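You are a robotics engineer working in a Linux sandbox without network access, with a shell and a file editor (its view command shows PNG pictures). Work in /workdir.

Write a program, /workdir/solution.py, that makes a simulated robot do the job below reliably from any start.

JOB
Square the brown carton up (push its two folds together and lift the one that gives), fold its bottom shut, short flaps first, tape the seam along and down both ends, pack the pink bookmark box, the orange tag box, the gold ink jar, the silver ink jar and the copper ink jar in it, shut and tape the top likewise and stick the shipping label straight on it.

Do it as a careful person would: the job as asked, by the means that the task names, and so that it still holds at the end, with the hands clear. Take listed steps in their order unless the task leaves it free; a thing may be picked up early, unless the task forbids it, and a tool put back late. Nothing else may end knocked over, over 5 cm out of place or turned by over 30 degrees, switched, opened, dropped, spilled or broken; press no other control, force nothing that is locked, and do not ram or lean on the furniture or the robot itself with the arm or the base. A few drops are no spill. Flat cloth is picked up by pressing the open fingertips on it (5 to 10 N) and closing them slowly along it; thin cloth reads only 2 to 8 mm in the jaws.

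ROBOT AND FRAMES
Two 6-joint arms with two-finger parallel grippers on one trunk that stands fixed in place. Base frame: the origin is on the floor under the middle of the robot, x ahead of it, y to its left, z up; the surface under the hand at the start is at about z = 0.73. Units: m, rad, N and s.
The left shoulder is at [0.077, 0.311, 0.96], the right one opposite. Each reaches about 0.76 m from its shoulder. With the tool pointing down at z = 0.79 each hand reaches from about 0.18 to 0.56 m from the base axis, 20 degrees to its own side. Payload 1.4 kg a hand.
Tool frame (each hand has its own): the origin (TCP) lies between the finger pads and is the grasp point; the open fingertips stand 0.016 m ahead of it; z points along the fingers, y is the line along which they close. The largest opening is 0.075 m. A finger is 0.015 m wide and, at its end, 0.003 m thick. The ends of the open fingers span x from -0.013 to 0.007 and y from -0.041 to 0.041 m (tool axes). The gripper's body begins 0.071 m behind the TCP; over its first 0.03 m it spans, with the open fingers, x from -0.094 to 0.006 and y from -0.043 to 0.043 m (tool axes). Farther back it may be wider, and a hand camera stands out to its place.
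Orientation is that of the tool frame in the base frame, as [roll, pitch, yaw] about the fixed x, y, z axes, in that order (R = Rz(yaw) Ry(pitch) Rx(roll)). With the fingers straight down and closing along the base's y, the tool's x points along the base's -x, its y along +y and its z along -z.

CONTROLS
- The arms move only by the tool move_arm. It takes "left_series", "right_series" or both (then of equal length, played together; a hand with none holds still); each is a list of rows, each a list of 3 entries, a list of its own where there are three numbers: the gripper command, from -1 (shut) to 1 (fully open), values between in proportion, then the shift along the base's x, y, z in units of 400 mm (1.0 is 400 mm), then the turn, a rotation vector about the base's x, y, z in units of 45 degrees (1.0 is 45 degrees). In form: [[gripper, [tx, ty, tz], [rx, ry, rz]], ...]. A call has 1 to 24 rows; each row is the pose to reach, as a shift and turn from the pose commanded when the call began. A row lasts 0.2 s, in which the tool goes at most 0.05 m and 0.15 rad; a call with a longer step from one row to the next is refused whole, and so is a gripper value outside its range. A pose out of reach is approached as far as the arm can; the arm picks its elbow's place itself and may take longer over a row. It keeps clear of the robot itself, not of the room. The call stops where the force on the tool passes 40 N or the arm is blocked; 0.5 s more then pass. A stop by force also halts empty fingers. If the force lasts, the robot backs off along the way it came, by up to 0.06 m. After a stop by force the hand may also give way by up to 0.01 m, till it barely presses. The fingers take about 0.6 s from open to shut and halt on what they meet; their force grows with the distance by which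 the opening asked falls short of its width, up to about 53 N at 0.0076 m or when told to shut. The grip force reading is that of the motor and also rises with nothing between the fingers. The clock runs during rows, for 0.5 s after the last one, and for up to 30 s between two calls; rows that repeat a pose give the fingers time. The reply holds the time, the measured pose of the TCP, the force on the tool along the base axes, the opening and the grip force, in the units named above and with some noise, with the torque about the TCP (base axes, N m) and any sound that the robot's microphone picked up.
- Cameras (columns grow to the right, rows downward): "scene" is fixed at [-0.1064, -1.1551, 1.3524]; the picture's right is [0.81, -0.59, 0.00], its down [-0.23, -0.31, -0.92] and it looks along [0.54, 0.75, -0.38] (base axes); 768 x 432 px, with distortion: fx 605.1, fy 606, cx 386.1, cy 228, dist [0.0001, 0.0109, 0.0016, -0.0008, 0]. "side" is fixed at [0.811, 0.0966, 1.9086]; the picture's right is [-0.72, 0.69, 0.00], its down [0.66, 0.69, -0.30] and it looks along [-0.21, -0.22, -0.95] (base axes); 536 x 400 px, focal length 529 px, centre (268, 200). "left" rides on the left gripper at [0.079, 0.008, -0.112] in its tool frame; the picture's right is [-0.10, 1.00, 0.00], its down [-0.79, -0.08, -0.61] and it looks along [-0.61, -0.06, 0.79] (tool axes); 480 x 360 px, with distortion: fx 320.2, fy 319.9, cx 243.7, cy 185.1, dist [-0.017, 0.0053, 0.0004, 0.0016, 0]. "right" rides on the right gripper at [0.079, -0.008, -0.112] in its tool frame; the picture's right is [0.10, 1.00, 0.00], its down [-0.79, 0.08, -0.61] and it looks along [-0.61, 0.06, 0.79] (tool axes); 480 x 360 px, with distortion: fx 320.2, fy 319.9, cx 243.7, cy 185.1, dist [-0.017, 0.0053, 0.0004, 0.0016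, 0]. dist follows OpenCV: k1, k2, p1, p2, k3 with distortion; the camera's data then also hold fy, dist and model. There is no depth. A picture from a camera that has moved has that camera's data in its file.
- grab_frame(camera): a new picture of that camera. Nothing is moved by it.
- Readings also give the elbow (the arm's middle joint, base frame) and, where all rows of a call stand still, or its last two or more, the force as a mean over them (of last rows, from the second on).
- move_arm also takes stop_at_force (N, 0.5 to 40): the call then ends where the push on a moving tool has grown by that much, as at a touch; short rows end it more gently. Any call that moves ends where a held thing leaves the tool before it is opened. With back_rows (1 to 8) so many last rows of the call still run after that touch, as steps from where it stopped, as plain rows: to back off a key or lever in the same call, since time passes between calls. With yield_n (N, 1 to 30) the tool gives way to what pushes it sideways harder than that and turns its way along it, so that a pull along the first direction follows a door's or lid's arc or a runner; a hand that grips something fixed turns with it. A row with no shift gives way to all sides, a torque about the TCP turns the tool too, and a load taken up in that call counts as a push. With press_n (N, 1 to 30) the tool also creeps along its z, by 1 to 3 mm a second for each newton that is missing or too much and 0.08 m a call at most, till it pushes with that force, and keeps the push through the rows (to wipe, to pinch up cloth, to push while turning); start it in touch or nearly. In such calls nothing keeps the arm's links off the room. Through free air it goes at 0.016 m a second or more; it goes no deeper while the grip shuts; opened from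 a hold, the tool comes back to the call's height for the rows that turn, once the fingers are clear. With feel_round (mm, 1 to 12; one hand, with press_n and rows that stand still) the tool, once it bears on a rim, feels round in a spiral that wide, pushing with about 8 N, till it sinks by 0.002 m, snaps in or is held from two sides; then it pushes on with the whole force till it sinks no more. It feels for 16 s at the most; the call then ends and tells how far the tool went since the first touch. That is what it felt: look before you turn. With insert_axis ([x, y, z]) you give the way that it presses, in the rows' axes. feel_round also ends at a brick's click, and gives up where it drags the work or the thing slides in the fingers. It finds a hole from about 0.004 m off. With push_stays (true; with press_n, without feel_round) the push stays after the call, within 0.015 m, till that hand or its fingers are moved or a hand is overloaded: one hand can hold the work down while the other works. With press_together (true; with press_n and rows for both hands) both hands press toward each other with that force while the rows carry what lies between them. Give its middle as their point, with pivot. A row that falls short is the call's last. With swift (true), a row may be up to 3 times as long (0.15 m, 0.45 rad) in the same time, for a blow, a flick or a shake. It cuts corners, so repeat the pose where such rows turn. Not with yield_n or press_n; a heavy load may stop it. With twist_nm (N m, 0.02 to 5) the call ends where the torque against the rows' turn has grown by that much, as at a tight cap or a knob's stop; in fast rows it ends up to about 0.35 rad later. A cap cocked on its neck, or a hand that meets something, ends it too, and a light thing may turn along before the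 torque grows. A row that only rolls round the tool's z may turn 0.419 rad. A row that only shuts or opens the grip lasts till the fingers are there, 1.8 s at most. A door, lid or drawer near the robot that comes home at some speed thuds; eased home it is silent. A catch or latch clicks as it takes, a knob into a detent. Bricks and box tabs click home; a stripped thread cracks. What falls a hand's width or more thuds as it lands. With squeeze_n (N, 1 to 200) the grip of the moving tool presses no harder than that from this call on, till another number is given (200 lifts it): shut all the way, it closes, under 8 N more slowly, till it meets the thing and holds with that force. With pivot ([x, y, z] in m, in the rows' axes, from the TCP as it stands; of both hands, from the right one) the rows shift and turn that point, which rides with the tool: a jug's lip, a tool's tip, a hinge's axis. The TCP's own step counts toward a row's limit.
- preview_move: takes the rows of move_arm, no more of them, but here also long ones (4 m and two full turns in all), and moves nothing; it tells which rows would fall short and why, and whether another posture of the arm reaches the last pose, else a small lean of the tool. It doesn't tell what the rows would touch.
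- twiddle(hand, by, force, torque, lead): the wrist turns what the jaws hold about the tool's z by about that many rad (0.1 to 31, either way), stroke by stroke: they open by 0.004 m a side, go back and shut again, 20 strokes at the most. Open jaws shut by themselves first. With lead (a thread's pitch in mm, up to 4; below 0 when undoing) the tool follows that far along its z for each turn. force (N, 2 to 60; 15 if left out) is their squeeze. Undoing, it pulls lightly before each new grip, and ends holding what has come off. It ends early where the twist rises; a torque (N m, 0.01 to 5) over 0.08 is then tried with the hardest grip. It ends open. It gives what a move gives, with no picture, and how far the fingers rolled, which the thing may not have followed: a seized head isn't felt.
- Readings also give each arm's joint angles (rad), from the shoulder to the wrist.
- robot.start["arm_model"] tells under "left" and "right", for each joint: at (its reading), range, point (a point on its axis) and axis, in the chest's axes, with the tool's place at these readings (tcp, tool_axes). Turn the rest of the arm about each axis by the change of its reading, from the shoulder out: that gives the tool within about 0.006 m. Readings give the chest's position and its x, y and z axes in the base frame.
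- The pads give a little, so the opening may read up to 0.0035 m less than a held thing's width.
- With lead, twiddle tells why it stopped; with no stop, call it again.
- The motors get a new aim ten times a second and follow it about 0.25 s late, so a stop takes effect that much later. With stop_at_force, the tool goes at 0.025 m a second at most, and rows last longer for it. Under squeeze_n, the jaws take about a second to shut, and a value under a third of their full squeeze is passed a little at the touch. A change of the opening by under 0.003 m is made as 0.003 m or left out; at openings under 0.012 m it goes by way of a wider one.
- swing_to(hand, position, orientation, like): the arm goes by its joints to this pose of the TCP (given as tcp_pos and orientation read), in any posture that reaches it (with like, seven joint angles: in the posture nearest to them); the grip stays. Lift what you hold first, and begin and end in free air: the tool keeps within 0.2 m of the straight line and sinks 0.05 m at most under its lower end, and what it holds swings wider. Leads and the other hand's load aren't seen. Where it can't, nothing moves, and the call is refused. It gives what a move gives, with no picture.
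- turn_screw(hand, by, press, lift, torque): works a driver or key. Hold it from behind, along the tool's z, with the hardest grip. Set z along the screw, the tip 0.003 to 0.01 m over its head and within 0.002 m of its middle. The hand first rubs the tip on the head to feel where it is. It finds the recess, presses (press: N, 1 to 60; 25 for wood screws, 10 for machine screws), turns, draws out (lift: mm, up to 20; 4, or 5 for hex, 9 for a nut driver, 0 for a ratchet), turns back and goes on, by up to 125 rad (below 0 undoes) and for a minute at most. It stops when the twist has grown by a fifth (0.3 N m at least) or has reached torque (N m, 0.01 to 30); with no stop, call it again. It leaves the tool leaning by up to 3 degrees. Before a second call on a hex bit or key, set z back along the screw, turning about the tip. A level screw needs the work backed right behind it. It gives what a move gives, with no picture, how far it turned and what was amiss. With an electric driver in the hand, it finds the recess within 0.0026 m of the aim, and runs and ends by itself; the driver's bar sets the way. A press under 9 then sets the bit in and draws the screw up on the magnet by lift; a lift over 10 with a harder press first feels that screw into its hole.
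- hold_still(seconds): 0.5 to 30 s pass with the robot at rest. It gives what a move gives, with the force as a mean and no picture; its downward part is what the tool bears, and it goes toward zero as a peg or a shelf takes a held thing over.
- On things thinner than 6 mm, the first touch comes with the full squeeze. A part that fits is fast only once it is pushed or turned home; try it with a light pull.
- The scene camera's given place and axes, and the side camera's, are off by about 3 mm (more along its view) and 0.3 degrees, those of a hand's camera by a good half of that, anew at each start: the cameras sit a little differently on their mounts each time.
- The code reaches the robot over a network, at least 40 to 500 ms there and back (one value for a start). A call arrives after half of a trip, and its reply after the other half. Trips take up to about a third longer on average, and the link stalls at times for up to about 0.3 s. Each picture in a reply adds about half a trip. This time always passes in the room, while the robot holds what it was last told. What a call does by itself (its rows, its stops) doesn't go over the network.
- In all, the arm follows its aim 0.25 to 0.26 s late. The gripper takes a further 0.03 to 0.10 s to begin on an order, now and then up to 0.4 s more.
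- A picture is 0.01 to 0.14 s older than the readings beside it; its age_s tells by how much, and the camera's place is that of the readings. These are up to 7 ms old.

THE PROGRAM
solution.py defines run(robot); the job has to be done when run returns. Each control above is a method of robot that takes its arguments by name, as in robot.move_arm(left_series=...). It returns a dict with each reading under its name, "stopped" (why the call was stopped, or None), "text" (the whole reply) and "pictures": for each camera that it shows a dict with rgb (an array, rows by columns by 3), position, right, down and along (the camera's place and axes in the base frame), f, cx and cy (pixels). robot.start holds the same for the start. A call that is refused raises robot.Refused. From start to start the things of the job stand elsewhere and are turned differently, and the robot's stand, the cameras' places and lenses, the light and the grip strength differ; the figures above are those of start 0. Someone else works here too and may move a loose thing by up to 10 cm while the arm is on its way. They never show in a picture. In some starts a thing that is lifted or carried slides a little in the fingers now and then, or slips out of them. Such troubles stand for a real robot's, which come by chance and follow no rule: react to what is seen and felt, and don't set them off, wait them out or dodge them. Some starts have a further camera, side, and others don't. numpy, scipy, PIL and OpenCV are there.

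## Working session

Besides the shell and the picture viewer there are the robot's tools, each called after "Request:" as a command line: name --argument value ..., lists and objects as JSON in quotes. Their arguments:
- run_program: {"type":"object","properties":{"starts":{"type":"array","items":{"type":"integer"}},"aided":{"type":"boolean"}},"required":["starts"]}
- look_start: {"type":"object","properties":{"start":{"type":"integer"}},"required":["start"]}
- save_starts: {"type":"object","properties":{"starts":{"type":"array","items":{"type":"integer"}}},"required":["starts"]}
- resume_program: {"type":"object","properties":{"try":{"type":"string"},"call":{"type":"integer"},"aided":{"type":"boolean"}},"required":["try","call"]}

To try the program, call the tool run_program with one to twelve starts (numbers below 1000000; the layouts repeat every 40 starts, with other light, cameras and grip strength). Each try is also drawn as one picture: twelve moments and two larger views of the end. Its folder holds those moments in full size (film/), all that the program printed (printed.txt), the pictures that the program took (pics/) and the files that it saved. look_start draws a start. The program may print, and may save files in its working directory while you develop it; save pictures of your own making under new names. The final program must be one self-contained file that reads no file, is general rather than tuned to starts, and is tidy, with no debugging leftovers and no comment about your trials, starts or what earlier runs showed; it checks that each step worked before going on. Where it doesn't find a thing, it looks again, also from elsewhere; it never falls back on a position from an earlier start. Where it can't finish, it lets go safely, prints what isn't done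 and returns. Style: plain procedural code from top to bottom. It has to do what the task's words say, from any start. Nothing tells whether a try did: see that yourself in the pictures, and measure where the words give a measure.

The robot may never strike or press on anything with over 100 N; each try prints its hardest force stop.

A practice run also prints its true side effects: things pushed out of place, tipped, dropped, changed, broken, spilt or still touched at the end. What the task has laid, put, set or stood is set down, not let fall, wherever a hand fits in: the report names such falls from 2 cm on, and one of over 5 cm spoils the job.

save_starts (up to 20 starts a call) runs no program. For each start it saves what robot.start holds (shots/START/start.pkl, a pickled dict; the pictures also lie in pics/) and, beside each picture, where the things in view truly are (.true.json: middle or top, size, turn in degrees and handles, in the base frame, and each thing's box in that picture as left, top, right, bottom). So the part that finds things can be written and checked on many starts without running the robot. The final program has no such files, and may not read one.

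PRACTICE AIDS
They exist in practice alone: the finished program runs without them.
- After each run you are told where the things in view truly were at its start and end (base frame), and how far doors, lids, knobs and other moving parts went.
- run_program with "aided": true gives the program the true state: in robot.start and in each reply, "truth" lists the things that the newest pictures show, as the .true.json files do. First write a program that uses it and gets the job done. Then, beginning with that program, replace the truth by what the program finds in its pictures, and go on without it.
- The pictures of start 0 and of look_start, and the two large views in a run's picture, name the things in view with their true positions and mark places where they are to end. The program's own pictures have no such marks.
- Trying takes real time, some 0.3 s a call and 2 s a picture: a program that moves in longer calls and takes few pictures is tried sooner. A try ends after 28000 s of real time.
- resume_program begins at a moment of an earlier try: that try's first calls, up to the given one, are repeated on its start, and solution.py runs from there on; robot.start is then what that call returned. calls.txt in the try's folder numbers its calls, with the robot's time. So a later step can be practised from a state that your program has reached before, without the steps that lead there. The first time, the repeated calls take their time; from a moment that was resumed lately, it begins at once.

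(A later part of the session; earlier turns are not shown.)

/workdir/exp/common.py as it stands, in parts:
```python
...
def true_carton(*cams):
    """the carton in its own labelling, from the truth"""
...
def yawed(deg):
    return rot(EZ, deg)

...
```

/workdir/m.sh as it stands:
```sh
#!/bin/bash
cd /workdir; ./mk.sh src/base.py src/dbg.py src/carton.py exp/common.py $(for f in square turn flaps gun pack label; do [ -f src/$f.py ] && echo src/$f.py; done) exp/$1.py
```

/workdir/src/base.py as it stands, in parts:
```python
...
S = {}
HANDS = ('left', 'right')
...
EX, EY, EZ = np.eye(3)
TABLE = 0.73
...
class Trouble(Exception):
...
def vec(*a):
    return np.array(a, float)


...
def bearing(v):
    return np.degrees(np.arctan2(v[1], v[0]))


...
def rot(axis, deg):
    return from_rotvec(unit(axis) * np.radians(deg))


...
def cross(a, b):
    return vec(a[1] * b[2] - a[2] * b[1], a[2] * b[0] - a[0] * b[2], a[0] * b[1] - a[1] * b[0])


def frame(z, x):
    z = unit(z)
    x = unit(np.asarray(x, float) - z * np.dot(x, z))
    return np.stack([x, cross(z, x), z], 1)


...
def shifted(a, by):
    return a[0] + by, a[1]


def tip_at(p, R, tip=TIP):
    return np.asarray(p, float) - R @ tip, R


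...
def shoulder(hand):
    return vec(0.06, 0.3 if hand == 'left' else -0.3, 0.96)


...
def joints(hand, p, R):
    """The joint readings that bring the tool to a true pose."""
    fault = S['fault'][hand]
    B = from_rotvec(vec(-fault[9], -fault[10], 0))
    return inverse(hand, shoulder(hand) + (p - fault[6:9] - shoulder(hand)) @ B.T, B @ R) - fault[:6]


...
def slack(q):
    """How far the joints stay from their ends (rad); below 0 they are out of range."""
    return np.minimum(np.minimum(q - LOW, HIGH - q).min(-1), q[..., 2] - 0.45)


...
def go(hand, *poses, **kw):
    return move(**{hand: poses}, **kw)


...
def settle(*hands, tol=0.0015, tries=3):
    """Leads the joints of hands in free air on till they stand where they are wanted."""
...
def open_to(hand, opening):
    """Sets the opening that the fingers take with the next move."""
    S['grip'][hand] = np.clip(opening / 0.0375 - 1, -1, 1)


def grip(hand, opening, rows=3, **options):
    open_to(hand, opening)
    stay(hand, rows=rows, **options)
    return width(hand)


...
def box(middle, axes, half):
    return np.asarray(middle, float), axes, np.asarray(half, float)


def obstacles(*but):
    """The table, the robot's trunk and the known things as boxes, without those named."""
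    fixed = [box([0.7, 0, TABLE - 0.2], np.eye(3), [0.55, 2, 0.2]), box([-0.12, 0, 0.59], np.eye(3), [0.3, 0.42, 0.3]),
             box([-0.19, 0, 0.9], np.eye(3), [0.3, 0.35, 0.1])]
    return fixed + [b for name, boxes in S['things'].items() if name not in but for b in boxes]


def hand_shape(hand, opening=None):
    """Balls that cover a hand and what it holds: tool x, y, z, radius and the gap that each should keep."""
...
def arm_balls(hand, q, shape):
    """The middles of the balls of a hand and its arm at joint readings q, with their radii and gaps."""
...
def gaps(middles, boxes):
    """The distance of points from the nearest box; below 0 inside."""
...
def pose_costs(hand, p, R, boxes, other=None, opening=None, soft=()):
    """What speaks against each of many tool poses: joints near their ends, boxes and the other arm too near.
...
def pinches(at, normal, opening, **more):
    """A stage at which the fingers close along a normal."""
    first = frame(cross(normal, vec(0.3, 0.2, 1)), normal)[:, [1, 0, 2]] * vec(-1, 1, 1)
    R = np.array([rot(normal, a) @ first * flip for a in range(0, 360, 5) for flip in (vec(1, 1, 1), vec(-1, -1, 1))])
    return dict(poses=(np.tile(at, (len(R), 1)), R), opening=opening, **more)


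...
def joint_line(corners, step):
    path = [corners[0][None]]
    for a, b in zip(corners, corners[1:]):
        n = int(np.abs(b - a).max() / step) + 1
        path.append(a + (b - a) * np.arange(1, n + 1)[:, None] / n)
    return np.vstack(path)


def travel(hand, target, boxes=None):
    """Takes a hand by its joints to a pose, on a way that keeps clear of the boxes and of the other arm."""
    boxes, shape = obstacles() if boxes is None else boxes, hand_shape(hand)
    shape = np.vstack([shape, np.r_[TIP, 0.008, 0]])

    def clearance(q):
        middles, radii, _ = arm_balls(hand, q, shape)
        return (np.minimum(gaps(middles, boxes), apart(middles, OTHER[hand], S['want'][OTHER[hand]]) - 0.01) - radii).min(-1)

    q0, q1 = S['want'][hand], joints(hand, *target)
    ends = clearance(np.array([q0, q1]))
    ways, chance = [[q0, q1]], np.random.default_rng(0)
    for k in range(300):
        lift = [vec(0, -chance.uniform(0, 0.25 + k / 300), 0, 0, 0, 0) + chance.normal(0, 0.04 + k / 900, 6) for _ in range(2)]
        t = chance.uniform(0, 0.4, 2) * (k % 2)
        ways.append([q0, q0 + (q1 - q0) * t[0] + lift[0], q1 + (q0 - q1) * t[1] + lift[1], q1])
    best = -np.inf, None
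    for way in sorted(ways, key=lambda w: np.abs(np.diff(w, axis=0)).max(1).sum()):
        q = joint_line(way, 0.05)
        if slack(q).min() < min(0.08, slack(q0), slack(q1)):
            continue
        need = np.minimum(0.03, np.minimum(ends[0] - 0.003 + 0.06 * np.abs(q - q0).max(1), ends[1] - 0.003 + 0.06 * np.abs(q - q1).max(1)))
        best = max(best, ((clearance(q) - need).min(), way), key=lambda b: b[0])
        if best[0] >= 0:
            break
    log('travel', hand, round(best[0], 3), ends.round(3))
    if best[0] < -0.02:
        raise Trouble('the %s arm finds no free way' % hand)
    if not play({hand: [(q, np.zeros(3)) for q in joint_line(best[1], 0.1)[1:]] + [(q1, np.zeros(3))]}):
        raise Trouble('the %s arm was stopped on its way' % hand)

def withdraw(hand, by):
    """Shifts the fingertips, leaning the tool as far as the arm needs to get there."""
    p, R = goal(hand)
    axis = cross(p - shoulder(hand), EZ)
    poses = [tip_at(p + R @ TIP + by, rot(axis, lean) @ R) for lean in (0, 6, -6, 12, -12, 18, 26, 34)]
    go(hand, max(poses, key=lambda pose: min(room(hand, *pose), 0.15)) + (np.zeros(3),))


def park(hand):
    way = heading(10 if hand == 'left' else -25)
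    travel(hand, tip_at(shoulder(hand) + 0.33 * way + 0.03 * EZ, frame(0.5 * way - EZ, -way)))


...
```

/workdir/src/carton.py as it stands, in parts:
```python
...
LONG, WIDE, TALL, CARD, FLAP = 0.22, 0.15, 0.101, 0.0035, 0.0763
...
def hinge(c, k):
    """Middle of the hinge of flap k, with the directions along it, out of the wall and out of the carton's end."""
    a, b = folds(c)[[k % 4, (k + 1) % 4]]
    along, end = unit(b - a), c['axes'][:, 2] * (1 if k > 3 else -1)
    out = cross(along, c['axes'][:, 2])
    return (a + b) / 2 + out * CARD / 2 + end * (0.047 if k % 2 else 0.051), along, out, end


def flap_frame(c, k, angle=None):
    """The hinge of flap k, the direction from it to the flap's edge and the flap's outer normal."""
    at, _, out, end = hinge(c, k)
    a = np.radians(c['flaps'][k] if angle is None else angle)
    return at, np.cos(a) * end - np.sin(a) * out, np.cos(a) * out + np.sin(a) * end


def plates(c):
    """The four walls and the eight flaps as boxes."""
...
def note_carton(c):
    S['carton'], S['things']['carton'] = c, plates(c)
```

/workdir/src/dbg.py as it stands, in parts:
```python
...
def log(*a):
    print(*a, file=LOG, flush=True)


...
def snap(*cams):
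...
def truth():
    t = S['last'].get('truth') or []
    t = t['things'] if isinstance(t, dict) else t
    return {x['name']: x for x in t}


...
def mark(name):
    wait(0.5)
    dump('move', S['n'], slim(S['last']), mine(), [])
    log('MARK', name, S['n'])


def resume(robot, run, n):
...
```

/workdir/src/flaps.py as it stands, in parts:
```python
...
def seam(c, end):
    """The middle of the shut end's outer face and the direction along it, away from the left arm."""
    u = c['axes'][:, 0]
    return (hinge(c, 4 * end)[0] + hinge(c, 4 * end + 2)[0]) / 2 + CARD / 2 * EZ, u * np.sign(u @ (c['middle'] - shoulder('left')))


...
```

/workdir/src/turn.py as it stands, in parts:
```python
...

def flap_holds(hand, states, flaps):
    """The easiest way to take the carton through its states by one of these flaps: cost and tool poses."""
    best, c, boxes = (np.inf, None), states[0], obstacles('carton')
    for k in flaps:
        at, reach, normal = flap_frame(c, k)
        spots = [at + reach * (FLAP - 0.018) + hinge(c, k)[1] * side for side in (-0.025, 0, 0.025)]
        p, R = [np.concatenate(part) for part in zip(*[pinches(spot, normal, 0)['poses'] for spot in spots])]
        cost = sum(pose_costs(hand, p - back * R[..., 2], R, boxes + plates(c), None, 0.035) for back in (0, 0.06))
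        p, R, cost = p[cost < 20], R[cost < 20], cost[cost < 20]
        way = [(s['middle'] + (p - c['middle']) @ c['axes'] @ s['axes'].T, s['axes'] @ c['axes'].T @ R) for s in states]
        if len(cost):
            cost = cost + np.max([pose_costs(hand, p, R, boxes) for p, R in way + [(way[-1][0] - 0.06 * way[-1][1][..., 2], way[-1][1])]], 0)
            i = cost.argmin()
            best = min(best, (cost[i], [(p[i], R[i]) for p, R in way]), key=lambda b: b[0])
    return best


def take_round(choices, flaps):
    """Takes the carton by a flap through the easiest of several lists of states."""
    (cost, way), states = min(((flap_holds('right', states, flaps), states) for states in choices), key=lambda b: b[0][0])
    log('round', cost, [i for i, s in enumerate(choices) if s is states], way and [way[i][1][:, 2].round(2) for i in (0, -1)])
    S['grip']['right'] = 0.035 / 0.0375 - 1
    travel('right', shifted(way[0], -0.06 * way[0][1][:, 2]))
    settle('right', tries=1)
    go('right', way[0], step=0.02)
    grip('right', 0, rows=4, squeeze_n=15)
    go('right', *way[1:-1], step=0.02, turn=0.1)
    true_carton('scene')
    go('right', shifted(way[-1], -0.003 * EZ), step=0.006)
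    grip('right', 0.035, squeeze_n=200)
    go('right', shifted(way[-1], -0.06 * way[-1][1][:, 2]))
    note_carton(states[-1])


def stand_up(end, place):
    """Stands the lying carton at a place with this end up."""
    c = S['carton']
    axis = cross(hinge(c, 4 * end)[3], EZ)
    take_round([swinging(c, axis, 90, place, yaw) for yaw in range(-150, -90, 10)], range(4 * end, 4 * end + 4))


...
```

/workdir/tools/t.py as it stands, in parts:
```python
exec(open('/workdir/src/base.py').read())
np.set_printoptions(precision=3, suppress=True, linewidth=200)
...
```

```bash
cd /workdir; cat tools/lay.py; python3 - <<'EOF'
import json,glob,numpy as np
for k in range(40):
    t={}
    for f in glob.glob('shots/%d/pics/*.true.json'%k):
        for x in json.load(open(f))['things']: t[x['name']]=x
    def g(n):
        if n not in t: return '      -       '
        x=t[n]; return '%4d %4d %4d'%(1000*x['centre'][0],1000*x['centre'][1],x.get('yaw',0))
    print('%2d'%k,'|'.join(g(n) for n in ('pink bookmark box','orange tag box','gold ink jar','copper ink jar','brown carton','shipping label','red tape gun')))
EOF
```

```text
import json, glob, numpy as np
def things(s):
    t = {}
    for f in sorted(glob.glob('/workdir/shots/%d/pics/*.true.json' % s)):
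        t.update({x['name']: x for x in json.load(open(f))['things']})
    return t
if __name__ == '__main__':
    for s in range(40):
        t = things(s)
        f = lambda n: '%4d %4d %4d' % (t[n]['centre'][0] * 1000, t[n]['centre'][1] * 1000, t[n]['yaw']) if n in t else ' ' * 14
        print('%2d' % s, '|'.join(f(n) for n in ('brown carton', 'pink bookmark box', 'copper ink jar', 'shipping label', 'red tape gun')))
 0  391  108  -94| 476  102  -94| 558  160  -94| 549   32  -94| 503 -152  -91| 650   35  -85|      -       
 1  393  101  -86| 478  107  -86| 551  177  -86| 560   49  -86| 481 -198  -62| 688   34  -76|      -       
 2  392  152  -89| 477  153  -89| 554  217  -89| 556   89  -89| 481  -97  -74| 691   84  -95|      -       
 3  293  115  -91| 378  114  -91| 457  177  -91| 456   49  -91| 407 -175  -95| 568   48  -95|      -       
 4  335  105  -90| 420  105  -90| 498  169  -90| 498   41  -90| 410 -155  -90| 627   40  -90|      -       
 5  390  114  -92| 475  111  -92| 555  172  -92| 550   44  -92| 422 -149  -81| 677   40  -90|      -       
 6  329   63  -89| 414   65  -89| 491  131  -89| 494    3  -89| 389 -191  -59| 602  -19  -83|      -       
 7  335  105  -90| 420  105  -90| 498  169  -90| 498   41  -90|      -       | 627   40  -90|      -       
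 8  385  155  -90| 470  155  -90| 548  219  -90| 548   91  -90| 433  -96  -64| 677   90  -90|      -       
 9  393  133  -88| 478  136  -88| 554  203  -88| 558   75  -88| 491 -145  -88| 649   86  -90|      -       
10  343  115  -91| 428  114  -91| 507  176  -91| 505   48  -91| 409 -170  -84| 640   39  -92|      -       
11  289   49  -93| 374   44  -93| 455  103  -93| 448  -25  -93|      -       | 566   -1 -104|      -       
12  433  177  -86| 518  182  -86| 592  251  -86| 600  124  -86|      -       | 707  145 -105|      -       
13  331   64  -90| 416   65  -90| 494  130  -90| 495    2  -90| 386 -185  -96| 622   -8 -106|      -       
14  387  193  -88| 471  197  -88| 547  264  -88| 552  136  -88| 469  -74  -90| 665  121  -66|      -       
15  283   87  -88| 368   89  -88| 444  155  -88| 447   27  -88| 342 -151 -104| 596   38  -91|      -       
16  437  147  -88| 522  150  -88| 597  217  -88| 603   89  -88| 479 -110  -77| 744   92  -87|      -       
17  278    7  -90| 363    6  -90| 441   70  -90| 441  -58  -90|      -       | 586  -64  -92|      -       
18  338   50  -92| 423   47  -92| 503  109  -92| 499  -19  -92| 403 -201 -104| 653   -8  -93|      -       
19  385  155  -90| 470  155  -90| 548  219  -90| 548   91  -90| 460 -105  -90| 677   90  -90|      -       
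20  341  164  -91| 426  163  -91| 504  226  -91| 503   98  -91| 397  -85 -102| 600   93 -100|      -       
21  395   85  -83| 479   95  -83| 550  167  -83| 564   40  -83| 479 -189  -91| 669   48  -97|      -       
22  345  162  -94| 429  157  -94| 511  216  -94| 503   88  -94| 439 -134  -79| 617   84  -90|      -       
23  278   48  -91| 363   47  -91| 442  109  -91| 439  -19  -91| 373 -184  -91| 557  -15  -83|      -       
24  435  105  -90| 520  105  -90| 598  169  -90| 598   41  -90|      -       | 747   30  -69|      -       
25  385  162  -98| 469  149  -98| 556  202  -98| 537   75  -98| 446 -140 -101| 674   84  -84|      -       
26  340  206  -92| 425  202  -92| 505  263  -92| 500  136  -92| 417  -93    5| 637  125  -70|      -       
27  380  106  -89| 465  107  -89| 542  172  -89| 544   44  -89|      -       | 678   43  -90|      -       
28  286    7  -90| 371    7  -90| 449   71  -90| 449  -57  -90| 381 -248  -86| 560  -53  -98|      -       
29  337  -15  -87| 422  -10  -87| 496   58  -87| 503  -69  -87|      -       | 652  -69  -77|      -       
30  393  149  -90| 478  149  -90| 556  214  -90| 557   86  -90| 510  -94  -72| 663  102 -105|      -       
31  485  105  -90| 570  105  -90| 648  169  -90| 648   41  -90| 518 -175  -83| 753   50 -109|      -       
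32  292   47  -85| 377   55  -85| 448  126  -85| 460   -2  -85| 399 -207 -106| 602  -18  -92|      -       
33  330  194  -90| 415  194  -90| 493  258  -90| 493  130  -90| 377  -44 -100| 655  155 -115|      -       
34  285    5  -90| 370    5  -90| 448   69  -90| 448  -59  -90|      -       | 580  -73  -83|      -       
35  392   80  -85| 477   87  -85| 549  158  -85| 560   30  -85| 415 -155  -82| 672   33  -72|      -       
36  435  105  -90| 520  105  -90| 598  169  -90| 598   41  -90| 510 -155  -90| 727   40  -90|      -       
37  385  105  -90| 470  105  -90| 548  169  -90| 548   41  -90| 460 -155  -90| 677   40  -90|      -       
38  435  105  -90| 520  105  -90| 598  169  -90| 598   41  -90| 510 -155  -90| 727   40  -90|      -       
39  385  105  -90| 470  105  -90| 548  169  -90| 548   41  -90|      -       | 677   40  -90|      -       
```

```bash
cd /workdir; python3 - <<'EOF'
s=open('/workdir/src/turn.py').read()
a=s.index('def flap_holds'); b=s.index('def stand_up')
s=s[:a]+'''def flap_holds(hand, states, flaps):
    """The easiest way to take the carton through its states by one of these flaps: cost and tool poses, the first and last off the flap."""
    best, c, boxes = (np.inf, None), states[0], obstacles('carton')
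    for k in flaps:
        at, reach, normal = flap_frame(c, k)
        spots = [at + reach * (FLAP - 0.018) + hinge(c, k)[1] * side for side in (-0.025, 0, 0.025)]
        p, R = [np.concatenate(part) for part in zip(*[pinches(spot, normal, 0)['poses'] for spot in spots])]
        off = p + 0.05 * reach - 0.02 * R[..., 2]
        cost = sum(pose_costs(hand, at, R, boxes + plates(c), None, 0.035) for at in (p, off)) + 100 * (R[..., 2] @ reach > -0.3)
        p, off, R, cost = p[cost < 20], off[cost < 20], R[cost < 20], cost[cost < 20]
        way = [(s['middle'] + (at - c['middle']) @ c['axes'] @ s['axes'].T, s['axes'] @ c['axes'].T @ R)
               for s, at in [(c, off)] + [(s, p) for s in states] + [(states[-1], off)]]
        if len(cost):
            cost = cost + np.max([pose_costs(hand, p, R, boxes) for p, R in way], 0)
            i = cost.argmin()
            best = min(best, (cost[i], [(p[i], R[i]) for p, R in way]), key=lambda b: b[0])
    return best


def take_round(choices, flaps):
    """Takes the carton by a flap through the easiest of several lists of states."""
    (cost, way), states = min(((flap_holds('right', states, flaps), states) for states in choices), key=lambda b: b[0][0])
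    log('round', cost, [i for i, s in enumerate(choices) if s is states], way and [way[i][1][:, 2].round(2) for i in (0, -1)])
    open_to('right', 0.035)
    travel('right', way[0])
    settle('right', tries=1)
    go('right', way[1], step=0.02)
    grip('right', 0, rows=4, squeeze_n=15)
    go('right', *way[2:-2], step=0.02, turn=0.1)
    true_carton('scene')
    go('right', shifted(way[-2], -0.003 * EZ), step=0.006)
    grip('right', 0.035, squeeze_n=200)
    go('right', way[-1], step=0.02)
    note_carton(states[-1])


'''+s[b:]
open('/workdir/src/turn.py','w').write(s)
s=open('/workdir/src/base.py').read()
s=s.replace("""    ends = clearance(np.array([q0, q1]))
""","""    ends = np.maximum(clearance(np.array([q0, q1])), 0.004)
""").replace("q = joint_line(way, 0.05)","q = joint_line(way, 0.04)[1:-1]").replace("if slack(q).min() < min(0.08, slack(q0), slack(q1)):","if len(q) and slack(q).min() < min(0.08, slack(q0), slack(q1)):").replace("best = max(best, ((clearance(q) - need).min(), way), key=lambda b: b[0])","best = max(best, ((clearance(q) - need).min(), way), key=lambda b: b[0])")
s=s.replace("q = joint_line(way, 0.04)[1:-1]","q = joint_line(way, 0.04)[1:]").replace("if len(q) and slack(q)","if slack(q)")
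open('/workdir/src/base.py','w').write(s)
EOF
cat > src/pack.py <<'EOF'


# ---------------------------------------------------------------- packing

SIZES = {'pink': vec(0.16, 0.056, 0.024), 'orange': vec(0.11, 0.055, 0.032),
         'gold': vec(0.039, 0.039, 0.04), 'silver': vec(0.039, 0.039, 0.04), 'copper': vec(0.039, 0.039, 0.04)}
JARS = ('gold', 'silver', 'copper')
# Where each thing goes: along the seam, across it and above the floor. The near end stays free for its flap to be creased.
BERTHS = {'pink': vec(0.018, 0.038, 0), 'orange': vec(0.024, 0.04, 0.024),
          'gold': vec(0.076, -0.027, 0), 'silver': vec(0.033, -0.027, 0), 'copper': vec(-0.01, -0.027, 0)}
FLOOR = TABLE + 2 * CARD


def note_item(name, place, axes):
    S['things'][name] = [box(place, axes, SIZES[name] / 2)]


def item_holds(name, leans, rolls=(0,), offsets=(0,)):
    """Tool poses on a thing, in its own frame; the hand leans toward its camera, which is on the thing's -x side."""
    depth = SIZES[name][2] / 2 - (0.016 if name == 'pink' else 0.019)
    holds = [tip_at(vec(offset, 0, depth + 0.02 * abs(np.sin(np.radians(roll)))), rot(EX, roll) @ rot(EY, -lean) @ frame(-EZ, -EX))
             for lean in leans for roll in rolls for offset in offsets]
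    return np.array([h[0] for h in holds]), np.array([h[1] for h in holds])


def spins(name):
    """The turns about the upright that leave a thing as it is."""
    return np.array([rot(EZ, a) for a in range(0, 360, 15 if name in JARS else 180)])


def lift_costs(hand, name, place, axes, holds):
    """For each hold and each spin, the tool's pose on a thing that stands at a place, and what speaks against it."""
    A = axes @ spins(name)
    p, R = place + np.einsum('sij,hj->hsi', A, holds[0]), A[None] @ holds[1][:, None]
    flat, opening = (p.reshape(-1, 3), R.reshape(-1, 3, 3)), min(SIZES[name][1] + 0.022, 0.075)
    cost = sum(pose_costs(hand, flat[0] + rise * EZ, flat[1], obstacles(name)[1:], None, opening) for rise in (0.003, 0.06))
    cost = cost + 300 * np.maximum(TABLE + 0.035 - (flat[0] + flat[1] @ vec(0.079, 0, -0.115))[:, 2], 0)
    return p, R, cost.reshape(p.shape[:2])


def berth_ways(name, holds):
    """For each hold, the easiest way down into the carton: cost, tool pose at the bottom and the shift from there to above the flaps."""
    c = S['carton']
    along = seam(c, 1)[1]
    A = np.stack([along, cross(EZ, along), EZ], 1)
    size, best = SIZES[name], [(np.inf, None, None)] * len(holds[0])
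    foot = c['middle'] * vec(1, 1, 0) + FLOOR * EZ + A @ BERTHS[name]
    shape = hand_shape('right', size[1] + 0.004)[16:]
    for roll in (-12, -6, 0) if name in JARS else (16, 22, 28):
        B = A @ rot(EX, roll)
        middle = foot + (np.abs(B[2]) @ size / 2) * EZ - np.sin(np.radians(roll)) * size[2] / 2 * A[:, 1]
        p, R = middle + holds[0] @ B.T, B @ holds[1]
        for slant in (0, 0.3):
            up = EZ * (1 - slant) + slant * R[..., 2] / R[..., 2:, 2]
            out = up * (FLOOR + TALL + FLAP + 0.012 - foot[2])
            q = joints('right', p + np.linspace(0, 1, 8)[:, None, None] * out, np.tile(R, (8, 1, 1, 1)))
            middles, radii, _ = arm_balls('right', q, shape)
            clear = (gaps(middles, obstacles(name)) - radii).min((0, 2))
            cost = (np.maximum(0.016 - clear, 0) / 0.006) ** 2 + (np.maximum(0.3 - slack(q).min(0), 0) / 0.1) ** 2 + (roll / 25) ** 2
            cost[slack(q).min(0) < 0.08] = np.inf
            best = [min(old, (cost[i], (p[i], R[i]), out[i]), key=lambda b: b[0]) for i, old in enumerate(best)]
    return best


def packing_holds(name):
    return item_holds(name, range(-8, 45, 4)) if name in JARS else item_holds(name, range(0, 31, 5), offsets=(-0.015, 0, 0.015))


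def surface(place, axes, size):
    """The height of what a thing would stand on there, or None if it is not all on the table or all in the tray."""
    feet = place + np.array([[x, y, 0] for x in (-0.5, 0, 0.5) for y in (-0.5, 0.5)]) * size @ axes.T
    middle, tray, half = S['things']['tray'][0]
    inside = (half[:2] - np.abs((feet - middle) @ tray)[:, :2]).min(1)
    if inside.min() > 0.016:
        return TABLE + 0.004
    if inside.max() < -0.01 and feet[:, 0].min() > S['edge'] + 0.008:
        return TABLE


def relay_plan(name, goodness):
    """Where the left hand had best put a thing for the right one: cost, and the left tool's poses at both places."""
    place, axes, half = S['things'][name][0]
    holds = item_holds(name, range(0, 46, 9)) if name in JARS else item_holds(name, range(-30, 31, 10), (-14, -7, 0, 7, 14) if name == 'orange' else (-6, 0, 6))
    p, R, take = lift_costs('left', name, place, axes, holds)
    take += (4 * (holds[1][:, 2, 1] / 0.24) ** 2)[:, None]
    others, spots = [b for n, boxes in S['things'].items() if n not in (name, 'tray') for b in boxes], []
    for x in np.arange(0.27, 0.56, 0.02):
        for y in np.arange(-0.12, 0.16, 0.02):
            for yaw in (0,) if name in JARS else range(-30, 91, 15):
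                A = rot(EZ, yaw)
                z = surface(vec(x, y, 0), A, 2 * half)
                if z and gaps(vec(x, y, z + half[2]) + np.linspace(-1, 1, 5)[:, None] * (half[0] - half[1]) * A[:, 0], others).min() > half[1] + 0.018:
                    reach = [np.linalg.norm((vec(x, y, 0) - shoulder(h))[:2]) for h in HANDS]
                    spots.append((max(reach[0] - 0.03, reach[1], 0.4) + 0.0003 * abs(yaw - 20), vec(x, y, z + half[2]), A))
    best, spots = (np.inf, None, None), sorted(spots, key=lambda s: s[0])
    for _, spot, A in spots[:60:5 if name in JARS else 2]:
        p2, R2, put = lift_costs('left', name, spot, A, holds)
        i = (take.min(1) + put.min(1)).argmin()
        cost = take[i].min() + put[i].min() + (lift_costs('right', name, spot, A, packing_holds(name))[2].min(1) + goodness).min()
        if cost < best[0]:
            best = cost, (p[i, take[i].argmin()], R[i, take[i].argmin()]), (p2[i, put[i].argmin()], R2[i, put[i].argmin()]), (spot, A)
    return best


def pick(hand, name, at):
    place, axes, half = S['things'][name][0]
    open_to(hand, min(SIZES[name][1] + 0.022, 0.075))
    travel(hand, shifted(at, 0.05 * EZ))
    settle(hand, tries=2)
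    go(hand, shifted(at, 0.022 * EZ), step=0.015, rest=0)
    go(hand, at, step=0.006)
    settle(hand, tries=1)
    grip(hand, 0, rows=5, squeeze_n=25)
    del S['things'][name]
    line = place + np.linspace(-1, 1, 5)[:, None] * (half[0] - half[1]) * axes[:, 0]
    S['held'][hand] = np.c_[(line - at[0]) @ at[1], np.full(5, half[2])]
    S['load'][hand] = vec(0, 0, 0.016, 0.8)
    go(hand, shifted(at, 0.06 * EZ), step=0.015)


def release(hand, name, at, opening):
    S['load'][hand] = np.zeros(4)
    go(hand, shifted(at, -0.002 * EZ), step=0.004)
    grip(hand, SIZES[name][1] + opening)
    S['held'][hand] = np.zeros((0, 4))


def pack(name):
    holds = packing_holds(name)
    ways = berth_ways(name, holds)
    goodness = np.array([w[0] for w in ways])
    log('berth', name, goodness.round(1))
    p, R, cost = lift_costs('right', name, *S['things'][name][0][:2], holds)
    if (cost.min(1) + goodness).min() > goodness.min() + 3:
        total, take, put, spot = relay_plan(name, goodness)
        log('relay', name, total, spot[0], bearing(spot[1][:, 0]), take[1][:, 2])
        park('right')
        pick('left', name, take)
        travel('left', shifted(put, 0.05 * EZ))
        go('left', shifted(put, 0.012 * EZ), step=0.015)
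        settle('left', tries=1)
        release('left', name, put, 0.02)
        go('left', shifted(put, 0.05 * EZ), step=0.02)
        note_item(name, *spot)
        park('left')
        true_items(name)
        p, R, cost = lift_costs('right', name, *S['things'][name][0][:2], holds)
    i, j = np.unravel_index((cost + goodness[:, None]).argmin(), cost.shape)
    _, at, out = ways[i]
    log('pack', name, i, cost[i, j], goodness[i], at[1][:, 2])
    pick('right', name, (p[i, j], R[i, j]))
    travel('right', shifted(at, out))
    settle('right', tries=2)
    true_carton('scene', 'right')
    go('right', shifted(at, 0.5 * out), step=0.015)
    settle('right', tries=1)
    go('right', shifted(at, 0.06 * out), step=0.012)
    true_carton('scene', 'right')
    release('right', name, at, 0.009)
    go('right', shifted(at, 0.3 * out), shifted(at, out), step=0.012)
    true_items(name, 'right')
    note_carton(true_carton('scene'))
EOF
cat >> exp/common.py <<'EOF'

NAMES = {'pink': 'pink bookmark box', 'orange': 'orange tag box', 'gold': 'gold ink jar', 'silver': 'silver ink jar', 'copper': 'copper ink jar'}

def true_items(name, *cams):
    import os
    if os.environ.get('DRY'):
        if name not in S['things']:
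            c = S['carton']; a = seam(c, 1)[1]; A = np.stack([a, cross(EZ, a), EZ], 1)
            note_item(name, c['middle'] * vec(1, 1, 0) + (FLOOR + SIZES[name][2] / 2) * EZ + A @ BERTHS[name], A)
        return
    t = {}
    for cam in cams + ('side', 'scene'):
        snap(cam); t.update(truth())
        if NAMES[name] in t: break
    c = S['carton']; a = seam(c, 1)[1]; A = np.stack([a, cross(EZ, a), EZ], 1)
    for n, full in NAMES.items():
        if full in t:
            x = t[full]; note_item(n, x['centre'], yawed(x['yaw']))
            if n == name or np.linalg.norm((x['centre'] - c['middle'])[:2]) < .12: log('   > item', n, x['centre'], x['yaw'], x['tilt'], 'in carton', (1000 * (x['centre'] - c['middle']) @ A).round(0))
EOF
cat > exp/a6.py <<'EOF'

def run(robot):
    resume(robot, '061_start37', 332)
    S['edge'] = .3
    note_carton(true_carton('scene'))
    withdraw('right', .06 * EZ)
    park('right')
    note_carton(true_carton('scene', 'side'))
    for name in SIZES:
        pack(name)
        mark(name)
    park('right')
    snap('side')
EOF
./m.sh a6; time W=0.03 python3 tools/dry.py 061_start37 332; grep -v '^  #' /tmp/dry/log.txt | grep -v '> #' | grep -v fingers| cut -c1-200 | tail -70
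```

```text
dry ok 144 calls 703 s
resumed 061_start37 332 460.2
travel right 0.004 [0.024 0.135]
berth pink [17.  21.6 38.   4.9  5.4 22.3 15.1  3.1  9.7 29.7  8.9  3.2 32.9 19.7  4.  20.3 32.7 10.5 18.8 34.1 19.3]
pack pink 11 0.317759729564656 3.2202132219941175 [ 0.271   0.3528 -0.8957]
travel right 0.003 [0.135 0.026]
travel right 0.014 [0.054 0.044]
MARK pink 353
berth orange [ 6.7 25.1  inf  2.3 10.4 32.   8.4  3.  16.4 20.   4.2  5.9 35.  11.9  1.7 29.4 22.3  5.2 18.9 34.5 11.6]
relay orange 1.7175273268260656 [0.43 0.06 0.75] 0.0 [ 0.  0. -1.]
travel right 0.017 [0.045 0.135]
travel left 0.003 [0.145 0.023]
travel left 0.014 [0.052 0.044]
travel left 0.011 [0.023 0.145]
pack orange 14 0.0 1.7175273268260656 [ 0.3538  0.3402 -0.8714]
travel right 0.003 [0.135 0.023]
travel right 0.006 [0.054 0.043]
MARK orange 387
berth gold [ inf  inf  inf  inf  inf 31.2 17.  24.4 26.  13.1  7.5  8.7  8.6  8.7]
relay gold 7.460851544144049 [0.43  0.06  0.754] 0.0 [ 0.  0. -1.]
travel right 0.019 [0.048 0.135]
travel left 0.003 [0.145 0.023]
travel left 0.012 [0.039 0.044]
travel left 0.011 [0.023 0.145]
pack gold 10 0.0 7.460851544144049 [ 0.5266 -0.1066 -0.8437]
travel right 0.003 [0.135 0.023]
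travel right 0.005 [0.054 0.035]
MARK gold 422
berth silver [ inf  inf  inf  inf 13.5  5.8  5.7  6.6 10.  16.6 24.4 32.9 38.6 32.4]
relay silver 5.684010174026094 [ 0.33 -0.04  0.75] 0.0 [ 0.454  0.    -0.891]
travel right 0.012 [0.048 0.135]
travel left 0.003 [0.145 0.023]
travel left 0.003 [0.039 0.03 ]
travel left 0.009 [0.023 0.145]
pack silver 6 0.0 5.684010174026094 [ 0.2721 -0.1098 -0.9561]
travel right 0.003 [0.135 0.016]
travel right 0.008 [0.026 0.042]
MARK silver 456
berth copper [ inf  inf  inf 18.  30.2 32.8 20.1 12.5 18.5  9.5 13.8 22.9 17.  35.2]
pack copper 9 0.34918319330421393 9.521636974374134 [ 0.4692 -0.016  -0.8832]
travel right 0.003 [0.055 0.023]
travel right 0.009 [0.054 0.039]
MARK copper 474
travel right 0.008 [0.049 0.135]
real	0m2.807s
user	0m2.785s
sys	0m0.093s
```

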